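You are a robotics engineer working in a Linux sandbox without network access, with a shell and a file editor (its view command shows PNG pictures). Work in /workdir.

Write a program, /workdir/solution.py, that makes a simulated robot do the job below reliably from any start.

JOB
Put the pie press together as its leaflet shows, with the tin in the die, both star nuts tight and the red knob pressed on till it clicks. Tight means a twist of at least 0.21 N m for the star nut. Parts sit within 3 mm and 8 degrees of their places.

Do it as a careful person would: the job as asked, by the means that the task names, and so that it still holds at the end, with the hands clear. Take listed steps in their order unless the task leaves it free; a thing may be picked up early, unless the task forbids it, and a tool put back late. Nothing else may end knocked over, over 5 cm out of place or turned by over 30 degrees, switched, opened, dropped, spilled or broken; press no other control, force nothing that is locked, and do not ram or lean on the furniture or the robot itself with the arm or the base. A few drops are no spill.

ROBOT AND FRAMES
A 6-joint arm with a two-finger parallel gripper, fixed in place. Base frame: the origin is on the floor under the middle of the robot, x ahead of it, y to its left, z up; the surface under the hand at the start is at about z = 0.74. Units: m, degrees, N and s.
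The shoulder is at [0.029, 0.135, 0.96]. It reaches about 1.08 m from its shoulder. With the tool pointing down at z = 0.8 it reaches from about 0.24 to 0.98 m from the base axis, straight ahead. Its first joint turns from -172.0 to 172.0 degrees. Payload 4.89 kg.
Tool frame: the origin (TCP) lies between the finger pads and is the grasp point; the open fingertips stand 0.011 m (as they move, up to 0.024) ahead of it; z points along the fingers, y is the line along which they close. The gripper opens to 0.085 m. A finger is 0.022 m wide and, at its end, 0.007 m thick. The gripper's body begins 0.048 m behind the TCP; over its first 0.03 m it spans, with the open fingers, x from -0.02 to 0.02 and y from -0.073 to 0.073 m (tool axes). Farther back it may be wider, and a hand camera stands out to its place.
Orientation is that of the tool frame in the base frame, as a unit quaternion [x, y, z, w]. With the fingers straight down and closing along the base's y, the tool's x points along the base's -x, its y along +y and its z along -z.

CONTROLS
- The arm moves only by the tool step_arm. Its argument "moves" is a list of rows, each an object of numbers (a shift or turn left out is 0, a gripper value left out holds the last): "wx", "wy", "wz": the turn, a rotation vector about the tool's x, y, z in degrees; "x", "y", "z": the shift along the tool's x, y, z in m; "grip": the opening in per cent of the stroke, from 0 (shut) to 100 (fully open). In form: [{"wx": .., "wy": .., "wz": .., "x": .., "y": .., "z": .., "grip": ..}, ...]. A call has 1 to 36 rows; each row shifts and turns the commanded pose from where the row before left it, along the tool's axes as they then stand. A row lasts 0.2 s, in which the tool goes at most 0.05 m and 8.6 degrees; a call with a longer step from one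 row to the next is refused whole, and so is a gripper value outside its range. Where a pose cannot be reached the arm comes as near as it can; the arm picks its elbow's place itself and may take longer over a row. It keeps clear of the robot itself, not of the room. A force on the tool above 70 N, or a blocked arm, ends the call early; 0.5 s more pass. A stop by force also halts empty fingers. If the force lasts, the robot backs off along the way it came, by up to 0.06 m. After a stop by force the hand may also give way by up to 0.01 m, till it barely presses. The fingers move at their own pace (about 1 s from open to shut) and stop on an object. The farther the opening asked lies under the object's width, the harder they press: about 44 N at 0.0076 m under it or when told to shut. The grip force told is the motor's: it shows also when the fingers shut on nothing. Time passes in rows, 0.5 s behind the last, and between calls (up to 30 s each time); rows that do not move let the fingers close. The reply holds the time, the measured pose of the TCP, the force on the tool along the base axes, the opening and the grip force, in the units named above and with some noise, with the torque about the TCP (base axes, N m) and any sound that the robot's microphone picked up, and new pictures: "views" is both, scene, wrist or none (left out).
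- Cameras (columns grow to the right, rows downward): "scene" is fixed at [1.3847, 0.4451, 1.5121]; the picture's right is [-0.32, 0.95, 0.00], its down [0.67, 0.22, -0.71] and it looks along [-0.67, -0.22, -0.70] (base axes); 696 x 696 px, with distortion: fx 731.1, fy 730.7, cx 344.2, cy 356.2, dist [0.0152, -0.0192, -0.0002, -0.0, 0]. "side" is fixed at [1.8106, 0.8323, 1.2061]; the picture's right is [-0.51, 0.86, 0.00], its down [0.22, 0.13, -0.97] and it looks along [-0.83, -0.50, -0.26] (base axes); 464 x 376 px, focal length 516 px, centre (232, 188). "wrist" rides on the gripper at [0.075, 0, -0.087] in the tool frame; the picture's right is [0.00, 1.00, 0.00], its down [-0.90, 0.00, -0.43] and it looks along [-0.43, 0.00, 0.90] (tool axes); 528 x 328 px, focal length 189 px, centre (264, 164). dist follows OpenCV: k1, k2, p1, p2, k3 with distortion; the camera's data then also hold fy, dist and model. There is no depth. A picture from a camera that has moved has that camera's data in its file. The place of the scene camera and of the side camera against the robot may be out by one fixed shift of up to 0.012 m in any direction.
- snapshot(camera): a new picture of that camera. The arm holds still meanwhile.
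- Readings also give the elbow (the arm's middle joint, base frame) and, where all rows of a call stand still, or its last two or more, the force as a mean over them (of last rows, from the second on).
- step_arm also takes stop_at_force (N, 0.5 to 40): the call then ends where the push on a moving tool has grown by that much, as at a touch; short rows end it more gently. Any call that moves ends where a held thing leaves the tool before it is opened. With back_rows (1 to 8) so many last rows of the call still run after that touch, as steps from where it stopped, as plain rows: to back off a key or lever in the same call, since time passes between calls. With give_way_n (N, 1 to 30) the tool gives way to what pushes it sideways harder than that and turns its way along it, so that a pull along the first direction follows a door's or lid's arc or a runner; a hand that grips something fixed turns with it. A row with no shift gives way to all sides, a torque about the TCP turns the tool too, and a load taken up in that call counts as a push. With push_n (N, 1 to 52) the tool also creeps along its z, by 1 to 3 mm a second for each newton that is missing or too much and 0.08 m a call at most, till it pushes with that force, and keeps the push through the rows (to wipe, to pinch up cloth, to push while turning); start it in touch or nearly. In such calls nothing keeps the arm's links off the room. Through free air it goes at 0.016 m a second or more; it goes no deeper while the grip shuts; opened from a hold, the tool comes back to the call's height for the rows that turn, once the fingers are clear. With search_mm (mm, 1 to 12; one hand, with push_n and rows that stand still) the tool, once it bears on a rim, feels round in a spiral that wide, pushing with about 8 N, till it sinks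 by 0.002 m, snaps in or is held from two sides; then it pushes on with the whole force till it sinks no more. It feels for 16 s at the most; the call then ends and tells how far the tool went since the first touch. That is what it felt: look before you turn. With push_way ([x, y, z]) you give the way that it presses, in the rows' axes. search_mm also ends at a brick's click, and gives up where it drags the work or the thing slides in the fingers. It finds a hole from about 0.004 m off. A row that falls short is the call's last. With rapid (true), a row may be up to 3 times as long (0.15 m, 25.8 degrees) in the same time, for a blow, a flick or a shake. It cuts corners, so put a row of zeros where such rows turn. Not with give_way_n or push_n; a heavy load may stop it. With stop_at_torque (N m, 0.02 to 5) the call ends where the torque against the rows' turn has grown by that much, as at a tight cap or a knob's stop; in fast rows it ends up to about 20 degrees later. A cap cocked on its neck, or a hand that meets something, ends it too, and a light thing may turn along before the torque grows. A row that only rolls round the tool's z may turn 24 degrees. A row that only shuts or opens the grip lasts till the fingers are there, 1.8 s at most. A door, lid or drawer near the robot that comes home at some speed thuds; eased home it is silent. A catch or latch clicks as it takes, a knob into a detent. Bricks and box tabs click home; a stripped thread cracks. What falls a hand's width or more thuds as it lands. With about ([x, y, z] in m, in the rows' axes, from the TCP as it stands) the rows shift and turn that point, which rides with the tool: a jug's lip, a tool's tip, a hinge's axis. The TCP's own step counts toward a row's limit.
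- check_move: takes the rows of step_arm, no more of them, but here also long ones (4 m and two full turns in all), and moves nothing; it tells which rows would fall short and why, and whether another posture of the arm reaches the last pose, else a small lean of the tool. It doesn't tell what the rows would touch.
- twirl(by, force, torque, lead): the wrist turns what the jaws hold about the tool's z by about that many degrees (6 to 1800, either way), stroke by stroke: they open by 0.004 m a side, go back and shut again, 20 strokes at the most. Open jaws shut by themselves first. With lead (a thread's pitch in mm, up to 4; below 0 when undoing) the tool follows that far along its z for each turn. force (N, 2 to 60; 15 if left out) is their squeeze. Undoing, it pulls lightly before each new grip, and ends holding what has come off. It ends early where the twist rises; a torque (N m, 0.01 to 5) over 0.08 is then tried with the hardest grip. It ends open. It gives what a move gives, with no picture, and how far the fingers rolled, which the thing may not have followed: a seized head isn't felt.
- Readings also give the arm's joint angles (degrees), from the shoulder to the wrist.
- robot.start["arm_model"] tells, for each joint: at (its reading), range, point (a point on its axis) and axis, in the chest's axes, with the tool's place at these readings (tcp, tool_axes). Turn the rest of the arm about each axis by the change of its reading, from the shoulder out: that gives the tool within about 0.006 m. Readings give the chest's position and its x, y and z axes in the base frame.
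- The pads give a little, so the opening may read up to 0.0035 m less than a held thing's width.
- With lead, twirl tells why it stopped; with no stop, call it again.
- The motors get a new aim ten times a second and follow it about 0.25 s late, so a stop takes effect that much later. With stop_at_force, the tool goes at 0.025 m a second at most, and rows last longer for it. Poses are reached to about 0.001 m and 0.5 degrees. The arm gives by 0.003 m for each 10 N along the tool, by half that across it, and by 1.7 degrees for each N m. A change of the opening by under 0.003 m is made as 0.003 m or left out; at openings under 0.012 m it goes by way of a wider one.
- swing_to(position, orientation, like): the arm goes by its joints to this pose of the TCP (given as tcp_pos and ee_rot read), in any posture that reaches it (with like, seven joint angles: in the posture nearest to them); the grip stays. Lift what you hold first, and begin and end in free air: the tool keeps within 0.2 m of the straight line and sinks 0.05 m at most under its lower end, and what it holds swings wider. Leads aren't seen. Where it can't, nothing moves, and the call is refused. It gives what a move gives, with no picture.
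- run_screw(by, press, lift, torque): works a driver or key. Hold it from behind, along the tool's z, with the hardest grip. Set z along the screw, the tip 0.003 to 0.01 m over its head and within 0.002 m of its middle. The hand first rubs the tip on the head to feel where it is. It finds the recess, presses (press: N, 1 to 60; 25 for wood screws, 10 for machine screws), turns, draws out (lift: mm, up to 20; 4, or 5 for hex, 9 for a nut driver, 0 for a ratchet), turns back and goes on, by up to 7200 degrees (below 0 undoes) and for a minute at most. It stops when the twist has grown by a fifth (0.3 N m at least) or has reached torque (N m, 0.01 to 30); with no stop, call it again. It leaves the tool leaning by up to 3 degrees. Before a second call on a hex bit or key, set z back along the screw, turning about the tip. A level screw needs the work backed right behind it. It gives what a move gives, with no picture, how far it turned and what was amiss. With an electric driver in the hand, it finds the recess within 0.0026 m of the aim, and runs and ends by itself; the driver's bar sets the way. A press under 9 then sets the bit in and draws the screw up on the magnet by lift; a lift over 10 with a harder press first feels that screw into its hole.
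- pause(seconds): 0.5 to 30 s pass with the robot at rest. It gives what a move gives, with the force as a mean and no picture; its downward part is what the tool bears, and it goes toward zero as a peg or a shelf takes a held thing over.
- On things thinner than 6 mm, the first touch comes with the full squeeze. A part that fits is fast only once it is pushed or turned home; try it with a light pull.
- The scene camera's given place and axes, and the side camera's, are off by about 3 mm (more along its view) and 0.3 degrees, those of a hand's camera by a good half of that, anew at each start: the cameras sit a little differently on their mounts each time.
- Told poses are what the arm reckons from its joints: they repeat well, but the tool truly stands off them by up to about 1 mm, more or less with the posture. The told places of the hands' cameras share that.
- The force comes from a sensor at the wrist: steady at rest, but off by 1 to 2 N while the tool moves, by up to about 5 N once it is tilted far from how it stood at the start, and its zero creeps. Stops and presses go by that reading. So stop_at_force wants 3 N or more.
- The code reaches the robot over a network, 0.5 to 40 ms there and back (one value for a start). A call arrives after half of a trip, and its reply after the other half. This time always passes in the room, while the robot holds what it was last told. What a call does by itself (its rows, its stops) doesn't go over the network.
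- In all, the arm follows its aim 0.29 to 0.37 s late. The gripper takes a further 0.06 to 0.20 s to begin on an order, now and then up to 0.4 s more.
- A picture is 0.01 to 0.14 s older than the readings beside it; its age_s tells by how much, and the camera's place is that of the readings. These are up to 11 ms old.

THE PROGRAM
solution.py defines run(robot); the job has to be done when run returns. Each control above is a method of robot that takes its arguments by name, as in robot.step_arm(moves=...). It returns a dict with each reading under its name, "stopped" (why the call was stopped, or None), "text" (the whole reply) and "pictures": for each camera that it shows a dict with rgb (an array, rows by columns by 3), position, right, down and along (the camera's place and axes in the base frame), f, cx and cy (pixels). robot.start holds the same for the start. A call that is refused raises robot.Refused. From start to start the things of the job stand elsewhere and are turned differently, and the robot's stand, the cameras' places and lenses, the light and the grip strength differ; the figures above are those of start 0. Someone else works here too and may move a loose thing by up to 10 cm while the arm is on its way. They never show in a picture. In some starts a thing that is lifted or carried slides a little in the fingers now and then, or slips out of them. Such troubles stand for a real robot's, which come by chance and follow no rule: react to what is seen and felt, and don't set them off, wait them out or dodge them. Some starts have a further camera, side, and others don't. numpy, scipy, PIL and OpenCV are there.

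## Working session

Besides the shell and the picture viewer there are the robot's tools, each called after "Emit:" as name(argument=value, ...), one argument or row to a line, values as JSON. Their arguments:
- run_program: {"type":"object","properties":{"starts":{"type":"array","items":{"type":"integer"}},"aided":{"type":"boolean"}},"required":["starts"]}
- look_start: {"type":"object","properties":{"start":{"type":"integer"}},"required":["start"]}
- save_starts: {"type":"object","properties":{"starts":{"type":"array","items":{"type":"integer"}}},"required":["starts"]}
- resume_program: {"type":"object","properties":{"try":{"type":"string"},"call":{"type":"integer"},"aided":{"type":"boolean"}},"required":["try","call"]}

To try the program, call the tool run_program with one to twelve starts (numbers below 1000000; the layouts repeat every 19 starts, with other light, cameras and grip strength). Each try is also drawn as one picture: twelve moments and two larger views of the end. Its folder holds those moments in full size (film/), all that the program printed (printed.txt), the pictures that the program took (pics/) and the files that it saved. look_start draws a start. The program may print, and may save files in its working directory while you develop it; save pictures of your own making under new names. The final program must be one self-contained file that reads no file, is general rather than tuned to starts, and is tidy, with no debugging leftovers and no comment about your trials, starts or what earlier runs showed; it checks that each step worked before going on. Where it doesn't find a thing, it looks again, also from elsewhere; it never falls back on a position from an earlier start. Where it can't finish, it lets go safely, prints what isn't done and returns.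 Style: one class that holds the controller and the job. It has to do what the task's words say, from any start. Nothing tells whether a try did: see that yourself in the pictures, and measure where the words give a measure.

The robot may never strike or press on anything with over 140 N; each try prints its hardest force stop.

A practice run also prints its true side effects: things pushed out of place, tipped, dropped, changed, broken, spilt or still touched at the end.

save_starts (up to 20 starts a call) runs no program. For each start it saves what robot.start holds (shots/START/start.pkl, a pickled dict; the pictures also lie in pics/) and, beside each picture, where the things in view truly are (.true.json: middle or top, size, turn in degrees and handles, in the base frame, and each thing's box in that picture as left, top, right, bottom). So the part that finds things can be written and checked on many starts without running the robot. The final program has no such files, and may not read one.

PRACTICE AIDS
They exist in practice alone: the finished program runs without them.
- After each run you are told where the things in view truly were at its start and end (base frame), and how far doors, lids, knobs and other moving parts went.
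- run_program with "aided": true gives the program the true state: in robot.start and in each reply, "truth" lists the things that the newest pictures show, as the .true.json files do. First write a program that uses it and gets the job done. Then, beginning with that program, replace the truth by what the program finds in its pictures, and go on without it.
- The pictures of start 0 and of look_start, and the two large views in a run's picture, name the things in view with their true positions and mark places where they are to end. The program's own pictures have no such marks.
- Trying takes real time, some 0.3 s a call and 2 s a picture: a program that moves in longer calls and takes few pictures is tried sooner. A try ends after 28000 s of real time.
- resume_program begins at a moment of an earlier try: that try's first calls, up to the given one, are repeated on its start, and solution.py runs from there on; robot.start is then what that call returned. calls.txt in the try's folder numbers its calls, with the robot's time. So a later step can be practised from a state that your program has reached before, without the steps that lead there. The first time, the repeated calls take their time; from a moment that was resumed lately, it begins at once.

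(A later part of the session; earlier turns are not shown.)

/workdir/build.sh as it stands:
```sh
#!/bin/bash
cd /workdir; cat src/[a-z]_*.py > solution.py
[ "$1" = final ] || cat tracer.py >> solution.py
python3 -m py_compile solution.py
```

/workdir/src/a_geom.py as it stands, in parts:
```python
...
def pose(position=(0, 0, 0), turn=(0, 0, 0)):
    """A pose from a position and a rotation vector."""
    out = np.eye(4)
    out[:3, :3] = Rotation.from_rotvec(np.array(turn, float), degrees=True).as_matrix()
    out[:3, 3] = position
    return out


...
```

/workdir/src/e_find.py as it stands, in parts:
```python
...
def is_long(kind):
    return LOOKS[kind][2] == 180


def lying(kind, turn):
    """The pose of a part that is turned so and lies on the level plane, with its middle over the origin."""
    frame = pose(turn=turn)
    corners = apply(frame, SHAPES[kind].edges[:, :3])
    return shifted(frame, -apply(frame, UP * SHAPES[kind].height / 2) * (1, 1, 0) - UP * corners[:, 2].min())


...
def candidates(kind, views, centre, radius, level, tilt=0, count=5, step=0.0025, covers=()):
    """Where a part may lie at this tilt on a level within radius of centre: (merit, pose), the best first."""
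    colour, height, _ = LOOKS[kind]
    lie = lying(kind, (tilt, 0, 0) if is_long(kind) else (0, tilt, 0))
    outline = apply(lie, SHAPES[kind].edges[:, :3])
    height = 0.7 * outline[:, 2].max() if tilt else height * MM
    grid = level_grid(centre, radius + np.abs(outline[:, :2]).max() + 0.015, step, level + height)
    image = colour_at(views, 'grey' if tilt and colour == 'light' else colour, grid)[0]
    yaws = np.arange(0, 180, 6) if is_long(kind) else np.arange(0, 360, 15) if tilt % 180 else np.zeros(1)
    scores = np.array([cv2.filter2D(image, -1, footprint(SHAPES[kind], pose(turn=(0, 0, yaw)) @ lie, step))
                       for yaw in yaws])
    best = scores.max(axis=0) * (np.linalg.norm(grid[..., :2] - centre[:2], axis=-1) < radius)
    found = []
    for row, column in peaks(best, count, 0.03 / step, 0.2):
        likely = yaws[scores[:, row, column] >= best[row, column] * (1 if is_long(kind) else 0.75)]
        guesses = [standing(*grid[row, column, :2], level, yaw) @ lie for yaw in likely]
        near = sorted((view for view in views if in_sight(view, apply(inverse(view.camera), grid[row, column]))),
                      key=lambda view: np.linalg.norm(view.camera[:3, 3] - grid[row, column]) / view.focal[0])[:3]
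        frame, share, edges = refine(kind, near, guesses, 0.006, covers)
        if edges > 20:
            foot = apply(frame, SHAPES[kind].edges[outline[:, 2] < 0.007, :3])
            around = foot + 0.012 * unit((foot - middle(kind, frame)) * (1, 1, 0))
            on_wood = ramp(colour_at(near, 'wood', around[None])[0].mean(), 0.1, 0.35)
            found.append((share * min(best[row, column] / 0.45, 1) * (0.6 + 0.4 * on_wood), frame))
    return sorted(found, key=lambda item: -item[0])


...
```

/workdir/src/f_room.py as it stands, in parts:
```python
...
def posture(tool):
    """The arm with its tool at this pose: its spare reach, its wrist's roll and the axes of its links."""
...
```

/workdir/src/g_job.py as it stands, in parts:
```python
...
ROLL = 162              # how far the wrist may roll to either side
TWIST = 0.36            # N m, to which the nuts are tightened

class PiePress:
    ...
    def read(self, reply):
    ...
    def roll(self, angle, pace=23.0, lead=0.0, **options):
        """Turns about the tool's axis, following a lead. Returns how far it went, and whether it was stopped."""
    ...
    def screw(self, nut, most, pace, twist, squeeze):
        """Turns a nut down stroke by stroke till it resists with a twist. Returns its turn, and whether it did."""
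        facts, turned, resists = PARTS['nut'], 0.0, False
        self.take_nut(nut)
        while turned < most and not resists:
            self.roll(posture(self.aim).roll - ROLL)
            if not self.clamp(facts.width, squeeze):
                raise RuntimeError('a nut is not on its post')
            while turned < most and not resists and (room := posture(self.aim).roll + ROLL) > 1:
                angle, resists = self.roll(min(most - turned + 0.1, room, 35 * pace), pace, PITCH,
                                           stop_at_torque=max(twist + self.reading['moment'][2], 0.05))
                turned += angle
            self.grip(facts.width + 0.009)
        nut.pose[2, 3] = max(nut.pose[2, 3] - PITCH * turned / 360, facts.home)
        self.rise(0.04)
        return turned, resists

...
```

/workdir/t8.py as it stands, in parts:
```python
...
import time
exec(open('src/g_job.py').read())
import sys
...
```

```bash
cd /workdir && grep -h -m3 -E "fit  ->|candidates base" runs/013_start4/log.txt runs/016_start4/log.txt runs/017_start12/log.txt runs/013_start12/log.txt| cut -c1-200; grep -n -A22 "def calibrate" src_ctx2/g_job.py; diff <(grep -A4 "'base': shape" src_ctx2/b_shapes.py) <(grep -A4 "'base': shape" src/b_shapes.py); diff src_ctx2/d_vision.py src/d_vision.py;  grep -n -A12 "def look(self" src_ctx2/g_job.py
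```

```text
 candidates base -> ((0.6989 <606.4 146.3 740.0 y9.2 t0.0>) (0.2371 <475.2 -125.1 740.0 y-1.5 t0.0>) (0.1475 <644.7 196.4 740.0 y99.9 t0.0>))
 candidates base -> ((0.8028 <607.4 156.7 740.0 y9.0 t0.0>) (0.2037 <425.7 -109.3 740.0 y16.3 t0.0>) (0.1948 <456.2 -96.0 740.0 y2.1 t0.0>))
  fit  -> ([-0.00103, 7e-05, -0.0004, 0.09323, 0.00041, -5e-05, 0.00229, 0.1748, -0.04072, -0.04506] 0.8518 5416)
 candidates base -> ((0.6232 <609.8 144.9 736.0 y9.3 t0.0>) (0.2611 <471.8 -128.3 736.0 y-1.4 t0.0>) (0.1122 <648.2 191.0 736.0 y101.7 t0.0>))
 candidates base -> ((0.6991 <609.3 157.0 736.0 y8.9 t0.0>) (0.1881 <440.4 -88.6 736.0 y-5.9 t0.0>) (0.1877 <453.0 -91.0 736.0 y-5.9 t0.0>))
  fit  -> ([-0.00286, 0.0002, 0.00079, -0.00899, 0.00017, -0.00098, 0.00461, 0.2125, 0.0101, 0.05436] 0.8246 5379)
  candidates base -> ((0.7275 <632.7 -176.6 736.0 y45.2 t0.0>) (0.1659 <689.9 -507.7 736.0 y42.5 t0.0>) (0.1129 <699.5 -151.5 736.0 y147.4 t0.0>))
  candidates base -> ((0.8476 <644.2 -172.3 736.0 y44.9 t0.0>) (0.1354 <694.5 -159.2 736.0 y139.7 t0.0>) (0.1268 <696.8 -510.9 736.0 y91.5 t0.0>))
  fit  -> ([-0.00385, 0.00222, 0.0018, 0.1015, -0.00237, -0.00113, -0.00349, 0.08666, -0.1138, -0.1352] 0.8323 5392)
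 candidates base -> ((0.7027 <634.3 -171.5 740.0 y45.4 t0.0>) (0.1721 <679.2 -514.1 740.0 y44.8 t0.0>) (0.1238 <632.9 -110.5 740.0 y138.7 t0.0>))
 candidates base -> ((0.7643 <643.8 -172.0 740.0 y44.9 t0.0>) (0.1262 <697.1 -495.7 740.0 y78.2 t0.0>) (0.1087 <649.5 -230.6 740.0 y137.7 t0.0>))
  fit  -> ([-0.00381, 0.00162, -0.00039, 0.1371, -0.00227, -0.0004, -0.00477, 0.09816, -0.1353, -0.1361] 0.8475 5397)
174:    def calibrate(self, views):
175-        """Fits the place of the press and the seat of the wrist camera together."""
176-        def place(x, view):
177-            return inverse(view.tool @ CAMERA_MOUNT @ pose(x[4:7], x[7:])) @ self.base @ standing(*x[:4])
178-        x, share, _ = fit(SHAPES['base'], views, place, [0.005, 0.005, 0.0003, 2] + [0.003] * 3 + [0.25] * 3,
179-                          (5, 3, 2, 1.5, 1.5))
180-        if share < 0.5:
181-            raise RuntimeError('the press could not be measured')
182-        self.base, self.mount = self.base @ standing(*x[:4]), CAMERA_MOUNT @ pose(x[4:7], x[7:])
183-        for view in views:
184-            view.camera = view.tool @ self.mount
185-
186-    def missing(self):
187-        kinds = [kind for kind, _ in STEPS]
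188-        for part in self.loose + self.fitted + ([self.held] if self.held else []):
189-            kinds.remove(part.kind)
190-        return kinds
191-
192-    def take_stock(self, views):
193-        """Adds to the loose parts those that are missing and show in the views, the clearest first."""
194-        found = [(merit, kind, frame) for kind in set(self.missing()) for merit, frame in candidates(
195-            kind, views, self.base[:3, 3], 0.55, self.base[2, 3] + (0.012 if kind == 'plate' else 0))]
196-        for merit, kind, frame in sorted(found, key=lambda item: -item[0]):
134:    def look(self):
135-        self.read(self.robot.step_arm(moves=[{}], views='wrist'))
136-        view = make_view(self.reading['pictures']['wrist'], width=self.width)
137-        view.tool = view.camera @ inverse(CAMERA_MOUNT)
138-        view.tool[:3, 3] = self.tool[:3, 3]
139-        view.camera = view.tool @ self.mount
140-        return view
141-
142-    def look_over(self, point, turn=0, lean=0):
143-        """A view with the open hand at a point, or as far above it as is safe."""
144-        tool = within_reach(down(point, bearing(point) + turn, lean))
145-        points = np.vstack(self.obstacles() + [self.unknown])
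146-        while tool[2, 3] < HIGH and clearance(tool, STROKE, points) < 0.018:
```

```bash
cd /workdir && python3 - <<'EOF'
s=open('src/e_find.py').read()
a="    lie = lying(kind, (tilt, 0, 0) if is_long(kind) else (0, tilt, 0))\n"
assert a in s
s=s.replace(a,"    lie = lying(kind, (tilt, 0, 0) if is_long(kind) else (0, tilt, 0)) if tilt else pose()\n")
open('src/e_find.py','w').write(s)
EOF
./build.sh; awk '/fit_part nut/{f=1} f' runs/017_start12/log.txt | grep -v -E "V[0-9]+ #|travel|refine|fit  ->" | cut -c1-150 | awk 'NR<12 || NR>75' | head -120
```

```text
fit_part nut 72
 plan_grasp nut <72.0 0.0 129.3 y0.0 t0.0>
 = <0.0 0.0 28.8 h-90.0 l0.0>
 pick nut <0.0 0.0 28.8 h-90.0 l0.0> 0.0315
   #216 t487 st12 <469.4 -256.6 827.0 h-48.2 l0.1> F(0.7 0.9 0.1) M(-0.14 0.09 0.06) w44.7 g0 
  #218 t489 st1 <469.6 -255.9 818.5 h-48.2 l0.1> F(-0.3 1.5 0.3) M(-0.21 -0.04 0.05) w44.7 g0 
  #219 t492 st13,force=5 <469.7 -256.1 766.4 h-48.2 l0.1> F(-0.2 1.0 0.0) M(-0.13 -0.04 0.04) w44.7 g0 
  #221 t495 st1 <469.7 -256.1 766.6 h-48.2 l0.1> F(-0.1 0.9 -0.0) M(-0.13 0.02 0.02) w32.1 g26 
  #223 t498 st6 <469.4 -255.6 826.5 h-48.2 l0.1> F(1.0 1.9 -0.9) M(-0.26 0.14 0.04) w32.1 g26 
 = True
 insert <72.0 0.0 129.3 y0.0 t0.0>
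  #281 t624 st8,force=5 <691.0 -123.1 896.0 h139.1 l0.3> F(1.2 1.7 -0.8) M(-0.24 0.15 0.05) w43.5 g0 
  #282 t625 st1 <691.0 -123.1 896.2 h139.1 l0.2> F(1.1 1.9 -0.6) M(-0.27 0.15 0.05) w43.5 g0 
  #283 t627 st1 <691.1 -122.8 896.3 h139.0 l0.2> F(1.1 1.7 -0.1) M(-0.06 0.03 0.04) w32.1 g17 
  #284 t630 st15,orque=0.19 <691.0 -122.3 895.2 h174.6 l0.0> F(0.7 0.5 2.4) M(-0.06 0.07 0.08) w32.1 g17 
  #285 t632 st1 <690.7 -122.3 894.3 h175.0 l0.0> F(0.7 0.8 0.5) M(-0.15 0.10 0.04) w41.1 g0 
  #286 t635 st15 <690.7 -122.2 894.4 h138.9 l0.3> F(0.7 0.9 0.1) M(-0.13 0.07 0.03) w41.1 g0 
  #287 t637 st1 <690.5 -122.4 894.5 h138.9 l0.3> F(0.2 0.5 0.0) M(-0.12 0.06 0.03) w32.1 g16 
  #288 t640 st15,orque=0.18 <690.5 -122.4 893.4 h174.7 l0.1> F(0.3 1.4 2.4) M(-0.17 0.08 0.06) w32.1 g16 
  #289 t642 st1 <690.5 -122.3 893.4 h175.1 l0.1> F(0.5 1.1 0.5) M(-0.14 0.08 0.02) w41.1 g0 
  #290 t645 st15 <690.7 -122.2 892.9 h139.0 l0.3> F(1.2 1.3 -0.3) M(-0.18 0.17 0.04) w41.1 g0 
  #291 t647 st1 <690.5 -122.3 892.9 h139.1 l0.3> F(1.0 1.0 -0.0) M(-0.18 0.16 0.05) w31.5 g17 
  #292 t651 st15,orque=0.2 <690.4 -122.6 891.8 h174.8 l0.1> F(-0.4 1.0 -0.5) M(-0.10 -0.03 0.05) w31.5 g17 
  #293 t652 st1 <690.5 -122.6 891.8 h174.8 l0.1> F(-0.2 1.0 -1.0) M(-0.12 -0.03 0.02) w40.8 g0 
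  #294 t656 st15 <690.6 -122.4 891.8 h139.1 l0.2> F(0.5 1.4 -0.5) M(-0.18 0.05 0.03) w40.8 g0 
  #295 t658 st1 <690.5 -122.5 891.9 h138.7 l0.3> F(0.5 1.0 -0.5) M(-0.13 0.07 0.05) w31.2 g16 
  #296 t661 st15,orque=0.2 <690.4 -122.3 890.6 h174.7 l0.1> F(0.7 1.2 3.0) M(-0.15 0.07 0.05) w31.2 g21 
  #297 t662 st1 <690.5 -122.5 889.8 h174.7 l0.1> F(0.5 1.1 0.6) M(-0.15 0.06 0.03) w39.9 g0 
  #298 t666 st15 <690.8 -122.4 890.2 h138.8 l0.3> F(1.0 0.3 -0.4) M(-0.01 0.13 0.03) w40.5 g0 
  #299 t668 st1 <690.8 -122.4 890.2 h138.8 l0.3> F(0.8 0.2 -0.7) M(0.00 0.11 0.01) w31.2 g17 
  #300 t672 st15,orque=0.16 <690.7 -122.4 888.8 h174.8 l0.3> F(0.0 1.0 -0.2) M(-0.12 0.06 0.06) w31.2 g16 
  #301 t673 st1 <690.8 -122.4 888.4 h174.8 l0.3> F(0.4 1.1 -0.1) M(-0.13 0.06 0.02) w40.5 g0 
  #302 t676 st15 <690.8 -122.3 888.3 h139.0 l0.1> F(0.2 0.8 -0.7) M(-0.11 0.01 0.02) w40.5 g0 
  #303 t678 st1 <690.7 -122.3 888.4 h139.0 l0.2> F(0.2 0.8 -0.5) M(-0.14 0.06 0.02) w31.5 g17 
  #304 t682 st14,orque=0.17 <690.7 -122.3 887.3 h-170.7 l0.2> F(0.5 0.5 -0.4) M(-0.06 0.06 0.06) w31.5 g17 
  #305 t683 st1 <690.7 -122.3 887.4 h-170.8 l0.2> F(0.7 0.5 -0.5) M(-0.05 0.09 0.03) w40.8 g0 
  #306 t685 st5 <690.6 -122.4 927.3 h-170.8 l0.1> F(0.6 0.6 -0.6) M(-0.07 0.07 0.03) w40.8 g0 
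 = (1930 False)
 screw nut 1000 4 0.36 0.009
   #307 t693 st36 <690.7 -122.7 927.9 h107.2 l0.2> F(0.2 0.6 -0.6) M(-0.08 0.01 0.00) w44.1 g0 
   #308 t695 st5 <690.7 -122.7 927.9 h138.8 l0.3> F(0.2 1.1 -1.1) M(-0.14 0.02 0.02) w44.1 g0 
  #310 t696 st1 <690.8 -122.5 917.9 h138.8 l0.3> F(0.6 0.7 -0.7) M(-0.09 0.07 0.03) w43.5 g0 
  #311 t699 st8,force=5 <690.9 -122.6 888.5 h138.8 l0.3> F(0.6 1.0 -0.9) M(-0.14 0.10 0.03) w43.5 g0 
  #312 t700 st1 <690.9 -122.5 888.5 h138.8 l0.3> F(0.6 1.0 -0.6) M(-0.14 0.10 0.04) w43.5 g0 
  #313 t702 st1 <690.9 -122.5 888.6 h139.1 l0.3> F(0.7 1.0 -0.2) M(-0.12 0.08 0.03) w30.9 g35 
  #314 t710 st36,orque=0.39 <690.5 -122.4 888.1 h-1.0 l0.3> F(0.7 0.6 -0.9) M(-0.09 0.06 0.08) w30.9 g34 
  #315 t718 st36,orque=0.44 <691.0 -122.1 887.9 h-140.8 l0.2> F(-0.5 1.7 -0.6) M(-0.33 -0.14 0.07) w30.9 g34 
  #316 t721 st12,orque=0.43 <691.0 -122.2 887.8 h175.3 l0.2> F(0.2 1.6 -2.6) M(-0.37 0.15 0.16) w30.9 g34 
  #317 t724 st1 <690.7 -122.2 888.8 h174.8 l0.2> F(0.5 0.8 -1.2) M(-0.15 0.01 0.03) w41.1 g0 
  #318 t727 st15 <690.9 -122.1 888.4 h138.8 l0.3> F(0.2 1.2 0.1) M(-0.15 0.03 0.03) w41.1 g0 
  #319 t729 st1 <690.7 -122.4 888.6 h138.8 l0.2> F(0.0 0.8 0.2) M(-0.31 0.13 0.04) w31.5 g39 
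  #320 t734 st36,orque=0.4 <690.7 -122.4 888.5 h105.4 l0.4> F(0.4 1.0 -0.1) M(-0.11 0.02 -0.02) w31.5 g39 stopped in row 10: the torque grew by the am
  #321 t735 st1 <690.7 -122.4 888.5 h105.4 l0.4> F(0.4 1.0 -0.2) M(-0.11 0.02 0.03) w40.5 g0 
  #322 t736 st5 <690.9 -122.3 928.5 h105.4 l0.4> F(0.9 1.5 0.2) M(-0.19 0.11 0.03) w40.5 g0 
 = (357.4 True)
 screw nut 1000 4 0.36 0.009
   #323 t738 st7 <589.2 -224.7 930.2 h125.4 l0.2> F(-0.1 0.7 -0.6) M(-0.06 -0.04 0.03) w43.5 g0 
  #325 t740 st1 <589.4 -224.8 920.0 h125.4 l0.2> F(0.5 1.0 -1.0) M(-0.13 0.07 0.05) w43.5 g0 
  #326 t743 st8,force=5 <589.3 -224.7 889.2 h125.4 l0.2> F(0.8 0.3 -0.1) M(-0.02 0.10 0.03) w43.5 g0 
  #327 t744 st1 <589.3 -224.7 889.3 h125.4 l0.2> F(0.7 0.6 -0.2) M(-0.06 0.09 0.03) w43.5 g0 
  #328 t745 st1 <589.2 -224.7 889.4 h125.4 l0.2> F(0.5 0.2 0.1) M(-0.01 0.09 0.02) w32.1 g37 
  #329 t755 st36,orque=0.38 <588.2 -224.0 889.3 h-13.8 l0.3> F(-3.3 2.7 -0.7) M(-0.16 0.07 0.34) w32.1 g37 
  #330 t764 st36,orque=0.7 <589.0 -224.1 888.6 h-153.8 l0.3> F(1.3 0.5 0.2) M(-0.13 0.05 0.25) w31.2 g33 
  #331 t768 st12,orque=0.61 <589.5 -224.3 888.6 h162.2 l0.0> F(-0.5 0.9 -0.2) M(-0.22 -0.01 0.46) w32.1 g37 
  #332 t769 st1 <589.5 -224.3 888.6 h161.7 l0.0> F(-0.3 0.7 -0.4) M(-0.06 -0.01 0.04) w40.8 g0 
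  #333 t773 st15 <589.4 -224.6 888.9 h125.4 l0.2> F(-0.1 1.6 -0.2) M(-0.22 -0.05 0.02) w40.8 g0 
  #334 t774 st1 <589.2 -224.5 889.1 h125.4 l0.2> F(-0.3 1.7 0.0) M(-0.42 0.10 0.07) w32.1 g35 
  #335 t776 st36,orque=0.43 <589.0 -224.7 889.1 h111.9 l0.2> F(-0.2 1.3 -0.2) M(-0.20 -0.04 -0.31) w30.9 g41 stopped in row 5: the torque grew by the 
  #336 t777 st1 <589.0 -224.7 889.1 h112.4 l0.2> F(0.2 1.2 -0.5) M(-0.16 0.00 0.02) w40.8 g0 
  #337 t779 st5 <589.1 -225.0 929.3 h112.4 l0.2> F(0.3 0.8 -1.0) M(-0.09 0.03 0.02) w40.8 g0 
 = (337.4 True)
 screw nut 1000 4 0.36 0.009
   #338 t781 st7 <690.0 -121.7 929.5 h139.5 l0.3> F(0.0 0.7 -0.5) M(-0.09 -0.01 0.05) w44.1 g0 
  #340 t783 st1 <690.2 -121.5 919.0 h139.4 l0.3> F(-0.3 0.8 -0.4) M(-0.09 -0.05 0.05) w44.1 g0 
  #341 t785 st8,force=5 <689.9 -121.5 888.6 h139.4 l0.3> F(0.4 0.3 -0.7) M(-0.02 0.05 0.04) w44.1 g0 
  #342 t786 st1 <689.9 -121.5 888.7 h139.4 l0.2> F(0.3 0.2 -0.5) M(0.00 0.04 0.04) w44.1 g0 
  #343 t788 st1 <689.8 -121.6 888.8 h139.5 l0.3> F(0.1 0.2 -0.1) M(-0.26 0.25 0.23) w31.2 g34 
  #344 t789 st36,orque=0.59 <689.9 -121.6 888.7 h136.6 l0.3> F(0.9 1.0 -0.3) M(-0.12 0.09 -0.11) w31.5 g35 stopped in row 3: the torque grew by the am
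  #345 t790 st1 <689.9 -121.6 888.7 h137.2 l0.3> F(1.0 0.9 -0.5) M(-0.17 0.13 0.03) w40.5 g0 
  #346 t792 st5 <690.1 -121.6 928.6 h137.2 l0.3> F(-0.1 1.3 -0.9) M(-0.17 -0.04 0.01) w40.5 g0 
 = (2.939 True)
 screw nut 1000 4 0.36 0.009
   #347 t794 st7 <589.1 -224.3 928.7 h125.4 l0.2> F(1.1 0.3 -1.0) M(-0.02 0.14 0.04) w43.5 g0 
  #349 t796 st1 <588.9 -224.3 918.9 h125.4 l0.1> F(1.0 1.2 -0.5) M(-0.17 0.14 0.05) w43.2 g0 
  #350 t798 st8,force=5 <589.0 -224.5 888.7 h125.4 l0.1> F(-0.2 0.5 -0.3) M(-0.07 -0.04 0.03) w43.2 g0 
  #351 t799 st1 <589.0 -224.5 888.8 h125.4 l0.1> F(-0.3 0.5 -0.4) M(-0.07 -0.06 0.03) w43.2 g0 
  #352 t800 st1 <589.0 -224.5 888.9 h125.4 l0.1> F(-0.1 0.8 -0.1) M(-0.14 -0.13 -0.03) w32.1 g37 
  #353 t802 st36,orque=0.33 <589.0 -224.5 888.8 h112.2 l0.1> F(-0.1 0.9 0.2) M(-0.07 -0.06 -0.36) w30.9 g34 stopped in row 5: the torque grew by the a
  #354 t804 st1 <589.0 -224.5 888.8 h112.6 l0.1> F(-0.4 0.8 0.1) M(-0.06 -0.07 0.04) w39.9 g0 
  #355 t805 st5 <589.0 -224.5 929.2 h112.6 l0.1> F(1.0 1.2 -0.9) M(-0.15 0.12 0.02) w39.9 g0 
 = (13.2 True)
fit_part collar 0
 plan_grasp collar <0.0 0.0 132.2 y0.0 t0.0>
 = <0.0 0.0 25.2 h120.0 l0.0>
 pick collar <0.0 0.0 25.2 h120.0 l0.0> 0.0253
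   #356 t810 st10 <692.1 -253.8 822.5 h120.4 l0.3> F(0.8 1.0 -0.1) M(-0.13 0.11 0.03) w37.2 g0 
  #358 t812 st1 <692.0 -253.5 814.5 h120.4 l0.2> F(0.4 1.1 -0.9) M(-0.13 0.04 0.03) w37.2 g0 
  #359 t815 st13,force=5 <691.8 -253.7 763.1 h120.4 l0.3> F(0.1 0.3 -0.5) M(-0.02 0.01 0.05) w37.2 g0 
  #361 t817 st1 <691.7 -253.7 763.4 h120.4 l0.2> F(-0.0 0.4 0.1) M(-0.07 0.03 0.04) w26.1 g25 
  #363 t820 st7 <691.8 -253.6 823.2 h120.4 l0.4> F(0.0 0.6 -1.0) M(-0.08 0.01 0.01) w26.1 g25 
 = True
 insert <0.0 0.0 132.2 y0.0 t0.0>
   #364 t823 st32 <681.3 -237.5 965.1 h80.0 l0.2> F(0.4 0.6 -0.8) M(-0.06 0.05 0.03) w18.9 g0 heard: thud | stopped in row 12: the held thing left the
 = <0.0 0.0 132.2 y120.0 t0.0>
 search collar
   #366 t829 st18 <681.4 -237.5 939.7 h-32.5 l0.1> F(0.4 0.2 0.0) M(-0.02 0.08 0.04) w84.9 g0 
  candidates collar -> ((0.8732 <705.9 -209.2 737.8 y-0.0 t0.0>) (0.5639 <659.4 -153.6 737.8 y0.0 t0.0>) (0.2861 <845.6 -381.0 737.8 y-0.0 t0.0>))
  candidates collar -> ((0.4259 <650.4 -161.4 750.6 y40.6 t90.0>) (0.3299 <1028.1 61.6 750.6 y133.8 t90.0>) (0.2643 <680.0 -433.2 750.6 y-64.1 t90.0>)
  examine collar [0.7059, -0.2092, 0.7437] 0.04
   #368 t836 st19 <705.8 -208.9 895.6 h-149.3 l10.0> F(0.6 0.4 -0.9) M(-0.04 0.07 0.03) w84.9 g0 
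   #370 t841 st20 <705.9 -208.4 855.7 h-29.2 l10.0> F(-0.3 0.8 0.0) M(-0.12 -0.04 0.00) w84.9 g0 
   #372 t847 st20 <706.0 -209.0 895.3 h90.7 l9.9> F(0.2 0.7 -1.3) M(-0.04 0.02 0.05) w84.9 g0 
  candidates collar -> ((0.8366 <706.1 -208.8 737.8 y0.0 t0.0>))
  identify collar -> (0.8073 <706.1 -208.8 737.8 y0.0 t0.0>)
  candidates collar -> ((0.3585 <711.4 -202.6 750.6 y-128.1 t90.0>))
 = collar
 check_press 
   #374 t857 st36 <639.7 -173.3 990.1 h-149.5 l10.0> F(0.1 0.3 -1.2) M(-0.01 0.02 0.02) w84.9 g0 
   #376 t862 st18 <639.7 -173.3 990.0 h-29.7 l9.9> F(0.4 1.2 -0.9) M(-0.15 0.04 0.00) w84.9 g0 
   #378 t867 st18 <639.7 -173.3 990.4 h90.8 l10.1> F(0.6 0.8 -1.0) M(-0.07 0.08 0.05) w84.9 g0 
```

```bash
cd /workdir && ls runs/011*; grep -v "^ *$" runs/011_start1/printed.txt | cut -c1-170 | tail -42; grep -n -B2 -A32 "def screw" src_ctx2/g_job.py
```

```text
calls.txt
film
film.png
log.txt
pics
printed.txt
solution.py
views.pkl
385-            raise RuntimeError('the hand does not fit round a nut')
386-
387:    def screw(self, nut, most, pace, twist, squeeze):
388-        """Turns a nut down stroke by stroke till it resists with a twist. Returns its turn, and whether it did."""
389-        self.take_nut(nut)
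390-        turned, resists = 0.0, False
391-        while turned < most and not resists:
392-            self.roll(posture(self.aim).roll - ROLL)
393-            self.grip(PARTS['nut'].width - squeeze)
394-            if not self.holds('nut'):
395-                raise RuntimeError('a nut is not on its post')
396-            while turned < most and not resists and (room := posture(self.aim).roll + ROLL) > 1:
397-                angle, resists = self.roll(min(most - turned + 0.1, room, 35 * pace), pace, PITCH,
398-                                           stop_at_torque=max(twist - abs(self.reading['moment'][2]), 0.05))
399-                turned += angle
400-            self.grip(PARTS['nut'].width + 0.009)
401-        nut.pose = shifted(nut.pose, -UP * PITCH * turned / 360)
402-        self.rise(0.04)
403-        return turned, resists
404-
405-    def tighten_nuts(self):
406-        """Runs both nuts down to the crosshead, then tightens them by turns till neither gives any more."""
407-        nuts, facts = [part for part in self.fitted if part.kind == 'nut'], PARTS['nut']
408-        for nut in nuts[::-1]:
409-            self.screw(nut, (facts.rest - facts.home - 0.0004) / PITCH * 360, 23, 0.15, 0.004)
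410-            self.height_off(nut)
411-        for count in range(6):
412-            turned, tight = self.screw(nuts[count % 2], 1000, 4, TWIST, 0.009)
413-            self.height_off(nuts[count % 2])
414-            if count and tight and turned < 20:
415-                return
416-        raise RuntimeError('the nuts do not stay tight')
417-
418-    def press_knob(self, knob):
419-        """Presses the knob with the shut fingertips, harder each time, till it clicks."""
```

```bash
cd /workdir && for r in 017_start13 013_start4 013_start6; do echo == $r; awk '/tighten_nuts/{f=1} /fit_part collar/{f=0} f' runs/$r/log.txt | grep -E "orque|screw|= \(" | sed -E 's/<[0-9. -]+ h/<h/; s/F\([^)]*\) M\([^ ]+ [^ ]+ /Mz(/; s/stopped in row ([0-9]+).*/STOP \1/' | cut -c1-100 | awk '/screw/{n++} n>2'; done
```

```text
== 017_start13
 screw nut 1000 4 0.36 0.009
  #462 t1396 st36,orque=0.3 <h21.4 l0.3> Mz(-0.02) w32.0 g35 
  #463 t1404 st36,orque=0.34 <h-118.8 l0.3> Mz(0.01) w32.0 g35 
  #464 t1407 st12,orque=0.37 <h-162.6 l0.2> Mz(0.08) w32.0 g35 
  #468 t1418 st36,orque=0.35 <h120.9 l0.1> Mz(-0.11) w31.3 g31 STOP 11
 = (364.3 True)
 screw nut 1000 4 0.36 0.009
  #477 t1440 st36,orque=0.34 <h37.7 l0.1> Mz(-0.21) w31.3 g40 STOP 34
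 = (123.4 True)
 screw nut 1000 4 0.36 0.009
  #486 t1454 st36,orque=0.21 <h160.0 l0.2> Mz(-0.49) w32.0 g35 STOP 2
 = (1.432 True)
 screw nut 1000 4 0.36 0.009
  #495 t1467 st36,orque=0.34 <h157.9 l0.2> Mz(-0.23) w31.3 g36 STOP 3
 = (3.137 True)
== 013_start4
 screw nut 1000 4 0.36 0.009
  #249 t525 st36,orque=0.31 <h25.1 l0.3> Mz(0.04) w32.0 g36 
  #250 t533 st36,orque=0.32 <h-114.9 l0.3> Mz(0.07) w32.0 g36 
  #251 t536 st11,orque=0.29 <h-158.9 l0.2> Mz(0.14) w32.0 g35 
  #255 t548 st36,orque=0.33 <h115.0 l0.3> Mz(-0.05) w30.7 g40 STOP 14
 = (374.2 True)
 screw nut 1000 4 0.36 0.009
  #264 t568 st36,orque=0.32 <h72.6 l0.1> Mz(-0.14) w30.7 g42 STOP 26
 = (90.91 True)
 screw nut 1000 4 0.36 0.009
  #273 t581 st36,orque=0.28 <h164.8 l0.3> Mz(-0.16) w31.7 g42 STOP 2
 = (0.7843 True)
== 013_start6
 screw nut 1000 4 0.36 0.009
  #249 t526 st36,orque=0.35 <h26.9 l0.4> Mz(0.01) w31.5 g40 
  #250 t534 st36,orque=0.35 <h-113.2 l0.0> Mz(0.03) w31.2 g40 
  #251 t537 st11,orque=0.33 <h-157.3 l0.3> Mz(0.11) w31.2 g40 
  #255 t547 st36,orque=0.34 <h136.0 l0.2> Mz(-0.06) w31.5 g34 STOP 9
 = (355 True)
 screw nut 1000 4 0.36 0.009
  #264 t568 st36,orque=0.33 <h56.5 l0.3> Mz(-0.08) w31.2 g38 STOP 29
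 = (110.1 True)
 screw nut 1000 4 0.36 0.009
  #273 t582 st36,orque=0.33 <h165.9 l0.2> Mz(-0.31) w31.9 g40 STOP 2
 = (0.771 True)
```

```bash
cd /workdir && python3 - <<'EOF'
s=open('src/g_job.py').read()
def rep(a,b):
    global s
    assert s.count(a)==1,(s.count(a),a)
    s=s.replace(a,b)
rep('''            self.roll(posture(self.aim).roll - ROLL)
            if not self.clamp''','''            self.roll(posture(self.aim).roll - ROLL)
            limit = self.reading['moment'][2] + twist
            if not self.clamp''')
rep("stop_at_torque=max(twist + self.reading['moment'][2], 0.05))","stop_at_torque=max(limit - self.reading['moment'][2], 0.05))")
rep("TWIST = 0.36 ","TWIST = 0.33 ")
open('src/g_job.py','w').write(s)
EOF
./build.sh
cat > sumlog.sh <<'EOF'
#!/bin/bash
# sumlog.sh RUN: one line per start with the unusual events
for d in runs/$1_start*; do echo "$(basename $d): $(grep -E '^(DONE|END)' $d/log.txt | tr '\n' ' ') | $(grep -oE '^ *(search \w+|turn_part \w+|check_press|set_down|INJECT DROP \w+)|left the tool|leant on|blocked|ush_n=8|Traceback' $d/log.txt | sed 's/^ *//' | uniq -c | awk '{c=$1; $1=""; printf "%s%s,", $0, (c>1?" x" c:"")}') | nuts $(grep -A400 tighten_nuts $d/log.txt | grep -E '^ = \([0-9.e-]+ (True|False)\)' | tr -d '=()\n' | sed 's/True/T/g; s/False/F/g')"; done
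EOF
chmod +x sumlog.sh
```

```text
(no output)
```

Emit:
run_program(
  starts=[5,7,8,10],
  aided=true,
)

```text
start 5: the program ran to its end; ended at 928 s after 413 calls; force stops 0; side effects: none; picture: runs/018_start5/film.png
truly, at the start (base frame, m): pie press base middle [0.7, 0.156, 0.81], turned 178.0 degrees; bottom die middle [0.977, -0.04, 0.758], turned 63.0 degrees; party pie tin middle [0.874, -0.014, 0.751], turned 19.0 degrees; crimping plate middle [0.814, 0.275, 0.756], turned -172.0 degrees; top punch middle [0.502, 0.143, 0.802], turned 174.0 degrees; crosshead middle [0.597, 0.275, 0.748], turned -15.0 degrees; guide bush middle [0.52, -0.002, 0.751], turned 163.0 degrees; stop collar middle [0.561, 0.097, 0.746], turned 15.0 degrees; spacer sleeve middle [0.919, 0.2, 0.761], turned 8.0 degrees; spacer sleeve middle [0.879, 0.151, 0.761], turned -159.0 degrees; star nut middle [0.468, -0.052, 0.748], turned -85.0 degrees; star nut middle [0.424, 0.039, 0.748], turned 38.0 degrees; palm knob middle [0.752, 0.061, 0.757], turned 6.0 degrees; pie press leaflet middle [0.741, -0.192, 0.873], turned 180.0 degrees; plate rest middle [0.814, 0.275, 0.746], turned -172.0 degrees
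truly, at the end (base frame, m): pie press base middle [0.7, 0.156, 0.81], turned 178.0 degrees; bottom die middle [0.7, 0.156, 0.777], turned 132.0 degrees; party pie tin middle [0.7, 0.156, 0.784], turned 54.0 degrees; crimping plate middle [0.699, 0.156, 0.799], turned 178.0 degrees; top punch middle [0.7, 0.156, 0.837], turned 172.0 degrees; crosshead middle [0.7, 0.156, 0.854], turned -2.0 degrees; guide bush middle [0.701, 0.156, 0.861], turned -93.0 degrees; stop collar middle [0.701, 0.156, 0.878], turned 29.0 degrees; spacer sleeve middle [0.771, 0.152, 0.824], turned 4.0 degrees; spacer sleeve middle [0.628, 0.158, 0.825], turned 178.0 degrees; star nut middle [0.628, 0.158, 0.87], turned 69.0 degrees; star nut middle [0.772, 0.153, 0.869], turned -98.0 degrees; palm knob middle [0.701, 0.156, 0.904], turned -86.0 degrees; plate rest middle [0.814, 0.275, 0.746], turned -172.0 degrees; pie press leaflet middle [0.741, -0.192, 0.873], turned 180.0 degrees; white pastry box lid flap middle [1.012, 0.185, 0.741], turned to 0.0 degrees (shut 90.0, open 0.0)
truly, parts that move: white pastry box lid flap turns from 90 (shut) to 0 (open) degrees: 0 at the start, 0 to 0 on the way, 0 at the end; white pastry box lid turns from 90 (shut) to 0 (open) degrees: 0 at the start, 0 to 0 on the way, 0 at the end; white pastry box left lid wing turns from 90 (shut) to 0 (open) degrees: 0 at the start, 0 to 0 on the way, 0 at the end; white pastry box right lid wing turns from 90 (shut) to 0 (open) degrees: 0 at the start, 0 to 0 on the way, 0 at the end
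The pie press is put together.

start 7: the program ran to its end; ended at 296 s after 96 calls; force stops 0; side effects: none; picture: runs/018_start7/film.png
truly, at the start (base frame, m): pie press base middle [0.477, -0.617, 0.81], turned -11.0 degrees; bottom die middle [0.615, -0.756, 0.758], turned -154.0 degrees; party pie tin middle [0.654, -0.659, 0.751], turned 73.0 degrees; crimping plate middle [0.668, -0.467, 0.756], turned 167.0 degrees; top punch middle [0.255, -0.78, 0.802], turned -13.0 degrees; crosshead middle [0.307, -0.471, 0.748], turned -179.0 degrees; guide bush middle [0.277, -0.538, 0.751], turned 146.0 degrees; stop collar middle [0.528, -0.478, 0.746], turned 179.0 degrees; spacer sleeve middle [0.812, -0.713, 0.761], turned -17.0 degrees; spacer sleeve middle [0.704, -0.57, 0.761], turned -97.0 degrees; star nut middle [0.326, -0.747, 0.748], turned 61.0 degrees; star nut middle [0.529, -0.765, 0.748], turned -55.0 degrees; palm knob middle [0.256, -0.684, 0.757], turned 63.0 degrees
truly, at the end (base frame, m): pie press base middle [0.477, -0.617, 0.81], turned -11.0 degrees; bottom die middle [0.67, -0.826, 0.77], turned -163.0 degrees; party pie tin middle [0.654, -0.659, 0.751], turned 73.0 degrees; crimping plate middle [0.668, -0.467, 0.756], turned 167.0 degrees; top punch middle [0.255, -0.78, 0.802], turned -13.0 degrees; crosshead middle [0.307, -0.471, 0.748], turned -179.0 degrees; guide bush middle [0.277, -0.538, 0.751], turned 146.0 degrees; stop collar middle [0.528, -0.478, 0.746], turned 179.0 degrees; spacer sleeve middle [0.812, -0.713, 0.761], turned -17.0 degrees; spacer sleeve middle [0.704, -0.57, 0.761], turned -97.0 degrees; star nut middle [0.326, -0.747, 0.748], turned 61.0 degrees; star nut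 middle [0.529, -0.765, 0.748], turned -55.0 degrees; palm knob middle [0.256, -0.684, 0.757], turned 63.0 degrees; plate rest middle [0.668, -0.467, 0.746], turned 167.0 degrees; pie press leaflet middle [0.546, -0.955, 0.873], turned -177.0 degrees
truly, parts that move: white pastry box lid flap turns from 90 (shut) to 0 (open) degrees: 0 at the start, 0 to 0 on the way, 0 at the end; white pastry box left lid wing turns from 90 (shut) to 0 (open) degrees: 0 at the start, 0 to 0 on the way, 0 at the end; white pastry box right lid wing turns from 90 (shut) to 0 (open) degrees: 0 at the start, 0 to 0 on the way, 0 at the end
Stopped: the die was not found. Not done: fit the die, fit the tin, fit the plate, fit the punch, fit the sleeve, fit the sleeve, fit the crosshead, fit the bush, fit the nut, fit the nut, fit the collar, fit the knob, tighten the nuts, press the knob home.

start 8: the program ran to its end; ended at 817 s after 368 calls; force stops 0; side effects: none; picture: runs/018_start8/film.png
truly, at the start (base frame, m): pie press base middle [0.713, 0.184, 0.81], turned -177.0 degrees; bottom die middle [0.999, 0.014, 0.758], turned 155.0 degrees; party pie tin middle [0.885, 0.218, 0.751], turned -158.0 degrees; crimping plate middle [0.796, 0.346, 0.756], turned -169.0 degrees; top punch middle [0.703, 0.022, 0.802], turned 3.0 degrees; crosshead middle [0.544, 0.374, 0.748], turned 171.0 degrees; guide bush middle [0.464, 0.089, 0.751], turned -57.0 degrees; stop collar middle [0.558, 0.195, 0.746], turned 84.0 degrees; spacer sleeve middle [0.559, 0.079, 0.761], turned 46.0 degrees; spacer sleeve middle [0.787, 0.068, 0.761], turned 135.0 degrees; star nut middle [0.439, 0.289, 0.748], turned -87.0 degrees; star nut middle [0.552, 0.012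, 0.748], turned 146.0 degrees; palm knob middle [0.726, 0.085, 0.757], turned -73.0 degrees; pie press leaflet middle [0.653, -0.141, 0.873], turned -175.0 degrees; plate rest middle [0.796, 0.346, 0.746], turned -169.0 degrees
truly, at the end (base frame, m): pie press base middle [0.713, 0.184, 0.81], turned -177.0 degrees; bottom die middle [0.713, 0.185, 0.777], turned -128.0 degrees; party pie tin middle [0.713, 0.185, 0.784], turned -143.0 degrees; crimping plate middle [0.713, 0.184, 0.799], turned -178.0 degrees; top punch middle [0.714, 0.184, 0.837], turned 21.0 degrees; crosshead middle [0.713, 0.185, 0.854], turned -177.0 degrees; guide bush middle [0.714, 0.184, 0.861], turned -87.0 degrees; stop collar middle [0.714, 0.184, 0.878], turned 84.0 degrees; spacer sleeve middle [0.785, 0.187, 0.824], turned 47.0 degrees; spacer sleeve middle [0.642, 0.181, 0.825], turned 139.0 degrees; star nut middle [0.785, 0.187, 0.869], turned -46.0 degrees; star nut middle [0.641, 0.181, 0.87], turned -174.0 degrees; palm knob middle [0.714, 0.184, 0.904], turned -115.0 degrees; plate rest middle [0.796, 0.346, 0.746], turned -169.0 degrees; pie press leaflet middle [0.653, -0.141, 0.873], turned -175.0 degrees; white pastry box lid flap middle [1.012, 0.235, 0.741], turned to 0.0 degrees (shut 90.0, open 0.0)
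truly, parts that move: white pastry box lid flap turns from 90 (shut) to 0 (open) degrees: 0 at the start, 0 to 0 on the way, 0 at the end; white pastry box lid turns from 90 (shut) to 0 (open) degrees: 0 at the start, 0 to 0 on the way, 0 at the end; white pastry box left lid wing turns from 90 (shut) to 0 (open) degrees: 0 at the start, 0 to 0 on the way, 0 at the end; white pastry box right lid wing turns from 90 (shut) to 0 (open) degrees: 0 at the start, 0 to 0 on the way, 0 at the end
The pie press is put together.

start 10: the program ran to its end; ended at 723 s after 350 calls; force stops 0; side effects: none; picture: runs/018_start10/film.png
truly, at the start (base frame, m): pie press base middle [0.73, 0.175, 0.81], turned 180.0 degrees; bottom die middle [0.881, 0.23, 0.758], turned 2.0 degrees; party pie tin middle [1.004, 0.12, 0.751], turned -64.0 degrees; crimping plate middle [0.842, 0.343, 0.756], turned -165.0 degrees; top punch middle [0.648, 0.083, 0.802], turned 77.0 degrees; crosshead middle [0.573, 0.36, 0.748], turned 174.0 degrees; guide bush middle [0.574, 0.045, 0.751], turned 40.0 degrees; stop collar middle [0.499, 0.187, 0.746], turned -101.0 degrees; spacer sleeve middle [0.897, 0.133, 0.761], turned 141.0 degrees; spacer sleeve middle [0.673, 0.299, 0.761], turned 72.0 degrees; star nut middle [0.597, 0.171, 0.748], turned 88.0 degrees; star nut middle [0.715, 0.076, 0.748], turned 111.0 degrees; palm knob middle [0.587, 0.261, 0.757], turned -43.0 degrees
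truly, at the end (base frame, m): pie press base middle [0.73, 0.175, 0.81], turned 180.0 degrees; bottom die middle [0.73, 0.176, 0.777], turned -39.0 degrees; party pie tin middle [0.73, 0.176, 0.784], turned -58.0 degrees; crimping plate middle [0.73, 0.175, 0.799], turned 180.0 degrees; top punch middle [0.73, 0.175, 0.837], turned 78.0 degrees; crosshead middle [0.73, 0.175, 0.854], turned 180.0 degrees; guide bush middle [0.73, 0.175, 0.861], turned 55.0 degrees; stop collar middle [0.73, 0.175, 0.878], turned -72.0 degrees; spacer sleeve middle [0.658, 0.175, 0.825], turned 143.0 degrees; spacer sleeve middle [0.802, 0.175, 0.824], turned 71.0 degrees; star nut middle [0.802, 0.175, 0.87], turned -38.0 degrees; star nut middle [0.658, 0.175, 0.87], turned 161.0 degrees; palm knob middle [0.73, 0.175, 0.904], turned -57.0 degrees; plate rest middle [0.842, 0.343, 0.746], turned -164.0 degrees; pie press leaflet middle [0.695, -0.127, 0.873], turned 180.0 degrees
truly, parts that move: white pastry box lid flap turns from 90 (shut) to 0 (open) degrees: 0 at the start, 0 to 0 on the way, 0 at the end; white pastry box lid turns from 90 (shut) to 0 (open) degrees: 0 at the start, 0 to 0 on the way, 0 at the end; white pastry box left lid wing turns from 90 (shut) to 0 (open) degrees: 0 at the start, 0 to 0 on the way, 0 at the end; white pastry box right lid wing turns from 90 (shut) to 0 (open) degrees: 0 at the start, 0 to 0 on the way, 0 at the end
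The pie press is put together.
```

```bash
cd /workdir; ./sumlog.sh 018; awk '/fit_part die/{f=1} f' runs/018_start7/log.txt | grep -v -E "V[0-9]+ #|travel" | cut -c1-170 | head -60
```

```text
018_start10: DONE fitted 12 tight True clicked True END real 1234 s  |  search die, ush_n=8, | nuts   1930 F  1930 F  361 T  136 T  8.483 T  2.202 T
018_start5: DONE fitted 12 tight True clicked True END real 1455 s  |  ush_n=8, left the tool, search sleeve, check_press, left the tool, search crosshead, set_down, check_press, | nuts   1930 F  1930 F  390.2 T  110.3 T  7.805 T  3.409 T
018_start7: DONE fitted 0 tight False clicked False END real 309 s  |  search die, left the tool, search die, | nuts 
018_start8: DONE fitted 12 tight True clicked True END real 1336 s  |  left the tool, check_press, search nut, | nuts   1930 F  1930 F  370 T  91.23 T  18.87 T  2.576 T
fit_part die 0
 plan_grasp die <0.0 0.0 19.0 y0.0 t0.0>
 = <3.6 -0.0 39.2 h-59.6 l10.0>
 pick die <3.6 -0.0 39.2 h-59.6 l10.0> 0.06
   #19 t49 st25 <614.4 -754.6 839.0 h-59.7 l10.1> F(0.3 0.7 -0.4) M(-0.12 0.04 -0.02) w72.3 g0 
  refine die -> (<612.6 -757.6 740.2 y-0.0 t0.0> 0.1526 250)
 = False
 search die
   #21 t52 st5 <611.9 -749.9 939.7 h-59.7 l10.2> F(-0.4 0.4 -1.4) M(-0.10 -0.10 0.01) w72.3 g0 
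   #22 t53 st3 <585.0 -714.5 941.2 h-61.8 l0.3> F(0.4 -0.5 0.2) M(0.08 0.05 0.00) w85.3 g0 
  candidates die -> ((0.6785 <660.0 -788.3 740.2 y0.0 t0.0>) (0.4229 <650.1 -657.0 740.2 y0.0 t0.0>) (0.1401 <582.6 -949.7 740.2 y0.0 t0.0>))
  candidates die -> ((0.4904 <650.3 -777.6 769.9 y-52.8 t90.0>) (0.3215 <628.3 -649.0 769.9 y-47.1 t90.0>) (0.2479 <708.2 -879.6 769.9 y2.9 t90.0>))
  candidates die -> ((0.5268 <663.3 -794.0 776.2 h-0.0 l0.0>) (0.3648 <650.5 -656.6 776.2 h-0.0 l0.0>) (0.2115 <746.4 -892.3 776.2 h0.0 l0.0>))
  examine die [0.6601, -0.7883, 0.7582] 0.04
   #24 t60 st23 <593.3 -700.9 842.7 h179.5 l10.1> F(0.4 -1.5 1.4) M(0.21 0.01 -0.04) w85.3 g0 
   #26 t66 st18 <635.8 -756.8 842.0 h-60.6 l9.9> F(0.0 0.4 -0.6) M(-0.08 -0.01 0.00) w85.3 g0 
   #28 t71 st18 <599.4 -708.5 843.0 h59.5 l10.0> F(0.7 -0.1 -0.2) M(0.06 0.11 0.03) w85.3 g0 
  candidates die -> ((0.666 <659.8 -788.4 740.2 y0.0 t0.0>))
  identify die -> (0.7964 <659.8 -788.4 740.2 y-0.0 t0.0>)
  candidates die -> ((0.3254 <660.8 -795.0 776.2 h0.0 l0.0>))
  identify die -> (0.4984 <659.9 -795.3 782.3 h0.0 l14.9>)
 = die
 plan_grasp die <0.0 0.0 19.0 y0.0 t0.0>
 = <13.5 0.0 34.6 h-23.9 l40.0>
 pick die <13.5 0.0 34.6 h-23.9 l40.0> 0.06
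   #30 t79 st18 <649.2 -782.2 835.2 h-30.1 l39.8> F(-0.7 2.3 -4.6) M(-0.46 -0.46 -0.10) w72.3 g0 
  refine die -> (<660.4 -788.7 740.2 y-0.0 t0.0> 0.6472 230)
  #32 t81 st1 <650.1 -782.6 827.3 h-30.1 l39.8> F(-0.3 2.3 -4.9) M(-0.48 -0.44 -0.11) w72.3 g0 
  #33 t84 st13,force=5 <650.3 -782.7 774.6 h-30.1 l39.8> F(-0.4 2.3 -4.6) M(-0.47 -0.44 -0.10) w72.3 g0 
  refine die -> (<664.6 -789.1 740.2 y-0.0 t0.0> 0.52 224)
  #35 t87 st1 <650.2 -782.8 774.7 h-30.1 l39.8> F(-0.3 2.3 -4.7) M(-0.50 -0.44 -0.11) w59.5 g30 
  refine die -> (<663.3 -790.0 740.2 y-0.0 t0.0> 0.5268 206)
  #37 t90 st7 <650.5 -782.6 834.1 h-30.1 l39.8> F(-1.0 1.9 -6.8) M(-0.46 -0.54 -0.07) w59.5 g30 
 = True
 insert <0.0 0.0 19.0 y0.0 t0.0>
   #38 t93 st16 <633.8 -764.7 965.6 h-36.9 l40.1> F(0.0 1.9 -5.0) M(-0.49 -0.42 -0.09) w52.8 g0 heard: thud | stopped in row 7: the held thing left the tool; the commande
 = <0.0 0.0 19.0 y120.0 t0.0>
 search die
   #40 t97 st11 <591.2 -708.4 940.1 h-61.4 l0.1> F(0.4 -0.4 0.2) M(0.06 0.08 0.01) w84.8 g0 
  candidates die -> ((0.4233 <649.7 -659.5 740.2 y-0.0 t0.0>) (0.1637 <592.9 -947.6 740.2 y-0.0 t0.0>) (0.1614 <717.2 -492.3 740.2 y0.0 t0.0>))
  candidates die -> ((0.4186 <631.4 -642.3 769.9 y-62.6 t90.0>) (0.329 <711.8 -513.2 769.9 y89.3 t90.0>) (0.2425 <741.1 -850.1 769.9 y-148.8 t90.0>))
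  candidates die -> ((0.3968 <649.4 -655.6 776.2 h-0.0 l0.0>) (0.2425 <718.3 -486.8 776.2 h-0.0 l0.0>) (0.1853 <585.2 -974.2 776.2 h-0.0 l0.0>))
   #42 t103 st18 <591.3 -709.0 940.3 h58.7 l0.0> F(0.7 0.3 -0.4) M(-0.03 0.11 0.00) w84.8 g0 
  candidates die -> ((0.3358 <649.4 -663.3 740.2 y-0.0 t0.0>) (0.19 <613.0 -474.4 740.2 y0.0 t0.0>) (0.1637 <592.9 -947.6 740.2 y-0.0 t0.0>))
  candidates die -> ((0.3614 <631.8 -660.4 769.9 y-8.0 t90.0>) (0.3548 <707.8 -517.3 769.9 y92.9 t90.0>) (0.2191 <609.0 -502.2 769.9 y81.2 t90.0>))
  candidates die -> ((0.3197 <648.3 -660.4 776.2 h-0.0 l0.0>) (0.1853 <585.2 -974.2 776.2 h-0.0 l0.0>) (0.1553 <616.4 -463.2 776.2 h0.0 l0.0>))
   #44 t113 st32 <591.5 -708.9 939.9 h178.6 l0.2> F(0.3 -0.4 0.7) M(0.06 0.06 0.00) w84.8 g0 
  candidates die -> ((0.352 <649.9 -663.3 740.2 y0.0 t0.0>) (0.1614 <716.8 -489.1 740.2 y-0.0 t0.0>) (0.1614 <602.1 -1027.3 740.2 y0.0 t0.0>))
  candidates die -> ((0.3329 <650.8 -660.0 776.2 h-0.0 l0.0>) (0.211 <603.9 -1033.9 776.2 h-0.0 l0.0>) (0.1893 <719.9 -480.1 776.2 h-0.0 l0.0>))
  examine die [0.4777, -0.6171, 0.7402] 0.12
   #46 t118 st7 <476.8 -616.9 920.4 h173.6 l10.1> F(-0.3 -0.7 1.9) M(0.07 -0.08 -0.02) w84.8 g0 
   #48 t124 st18 <477.3 -617.0 920.1 h-66.2 l10.1> F(0.0 0.9 -0.5) M(-0.15 -0.02 -0.01) w84.8 g0 
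   #50 t129 st18 <477.6 -617.2 919.9 h53.8 l9.6> F(1.1 -0.9 -0.3) M(0.16 0.16 0.05) w84.8 g0 
  identify die -> (0.4517 <482.1 -626.1 729.6 y1.3 t19.3>)
  identify die -> (0.3921 <479.8 -618.4 774.4 h0.5 l13.1>)
  candidates die -> ((0.4019 <579.8 -655.4 891.9 y-90.7 t90.0>) (0.1092 <540.1 -497.3 891.9 y-123.9 t90.0>))
   #52 t142 st21 <329.4 -818.3 939.8 h-80.5 l0.2> F(0.7 -0.2 0.7) M(0.05 0.11 0.01) w84.8 g0 
  candidates die -> ((0.352 <649.9 -663.3 740.2 y0.0 t0.0>) (0.1614 <716.8 -489.1 740.2 y-0.0 t0.0>) (0.1543 <613.5 -471.9 740.2 y-0.0 t0.0>))
  candidates die -> ((0.3329 <650.8 -660.0 776.2 h-0.0 l0.0>) (0.1893 <719.9 -480.1 776.2 h-0.0 l0.0>) (0.1608 <893.7 -1043.1 776.2 h-0.0 l0.0>))
   #54 t148 st9 <568.0 -828.6 940.2 h-66.2 l19.9> F(-0.4 1.5 -1.4) M(-0.30 -0.11 0.01) w84.8 g0 
```

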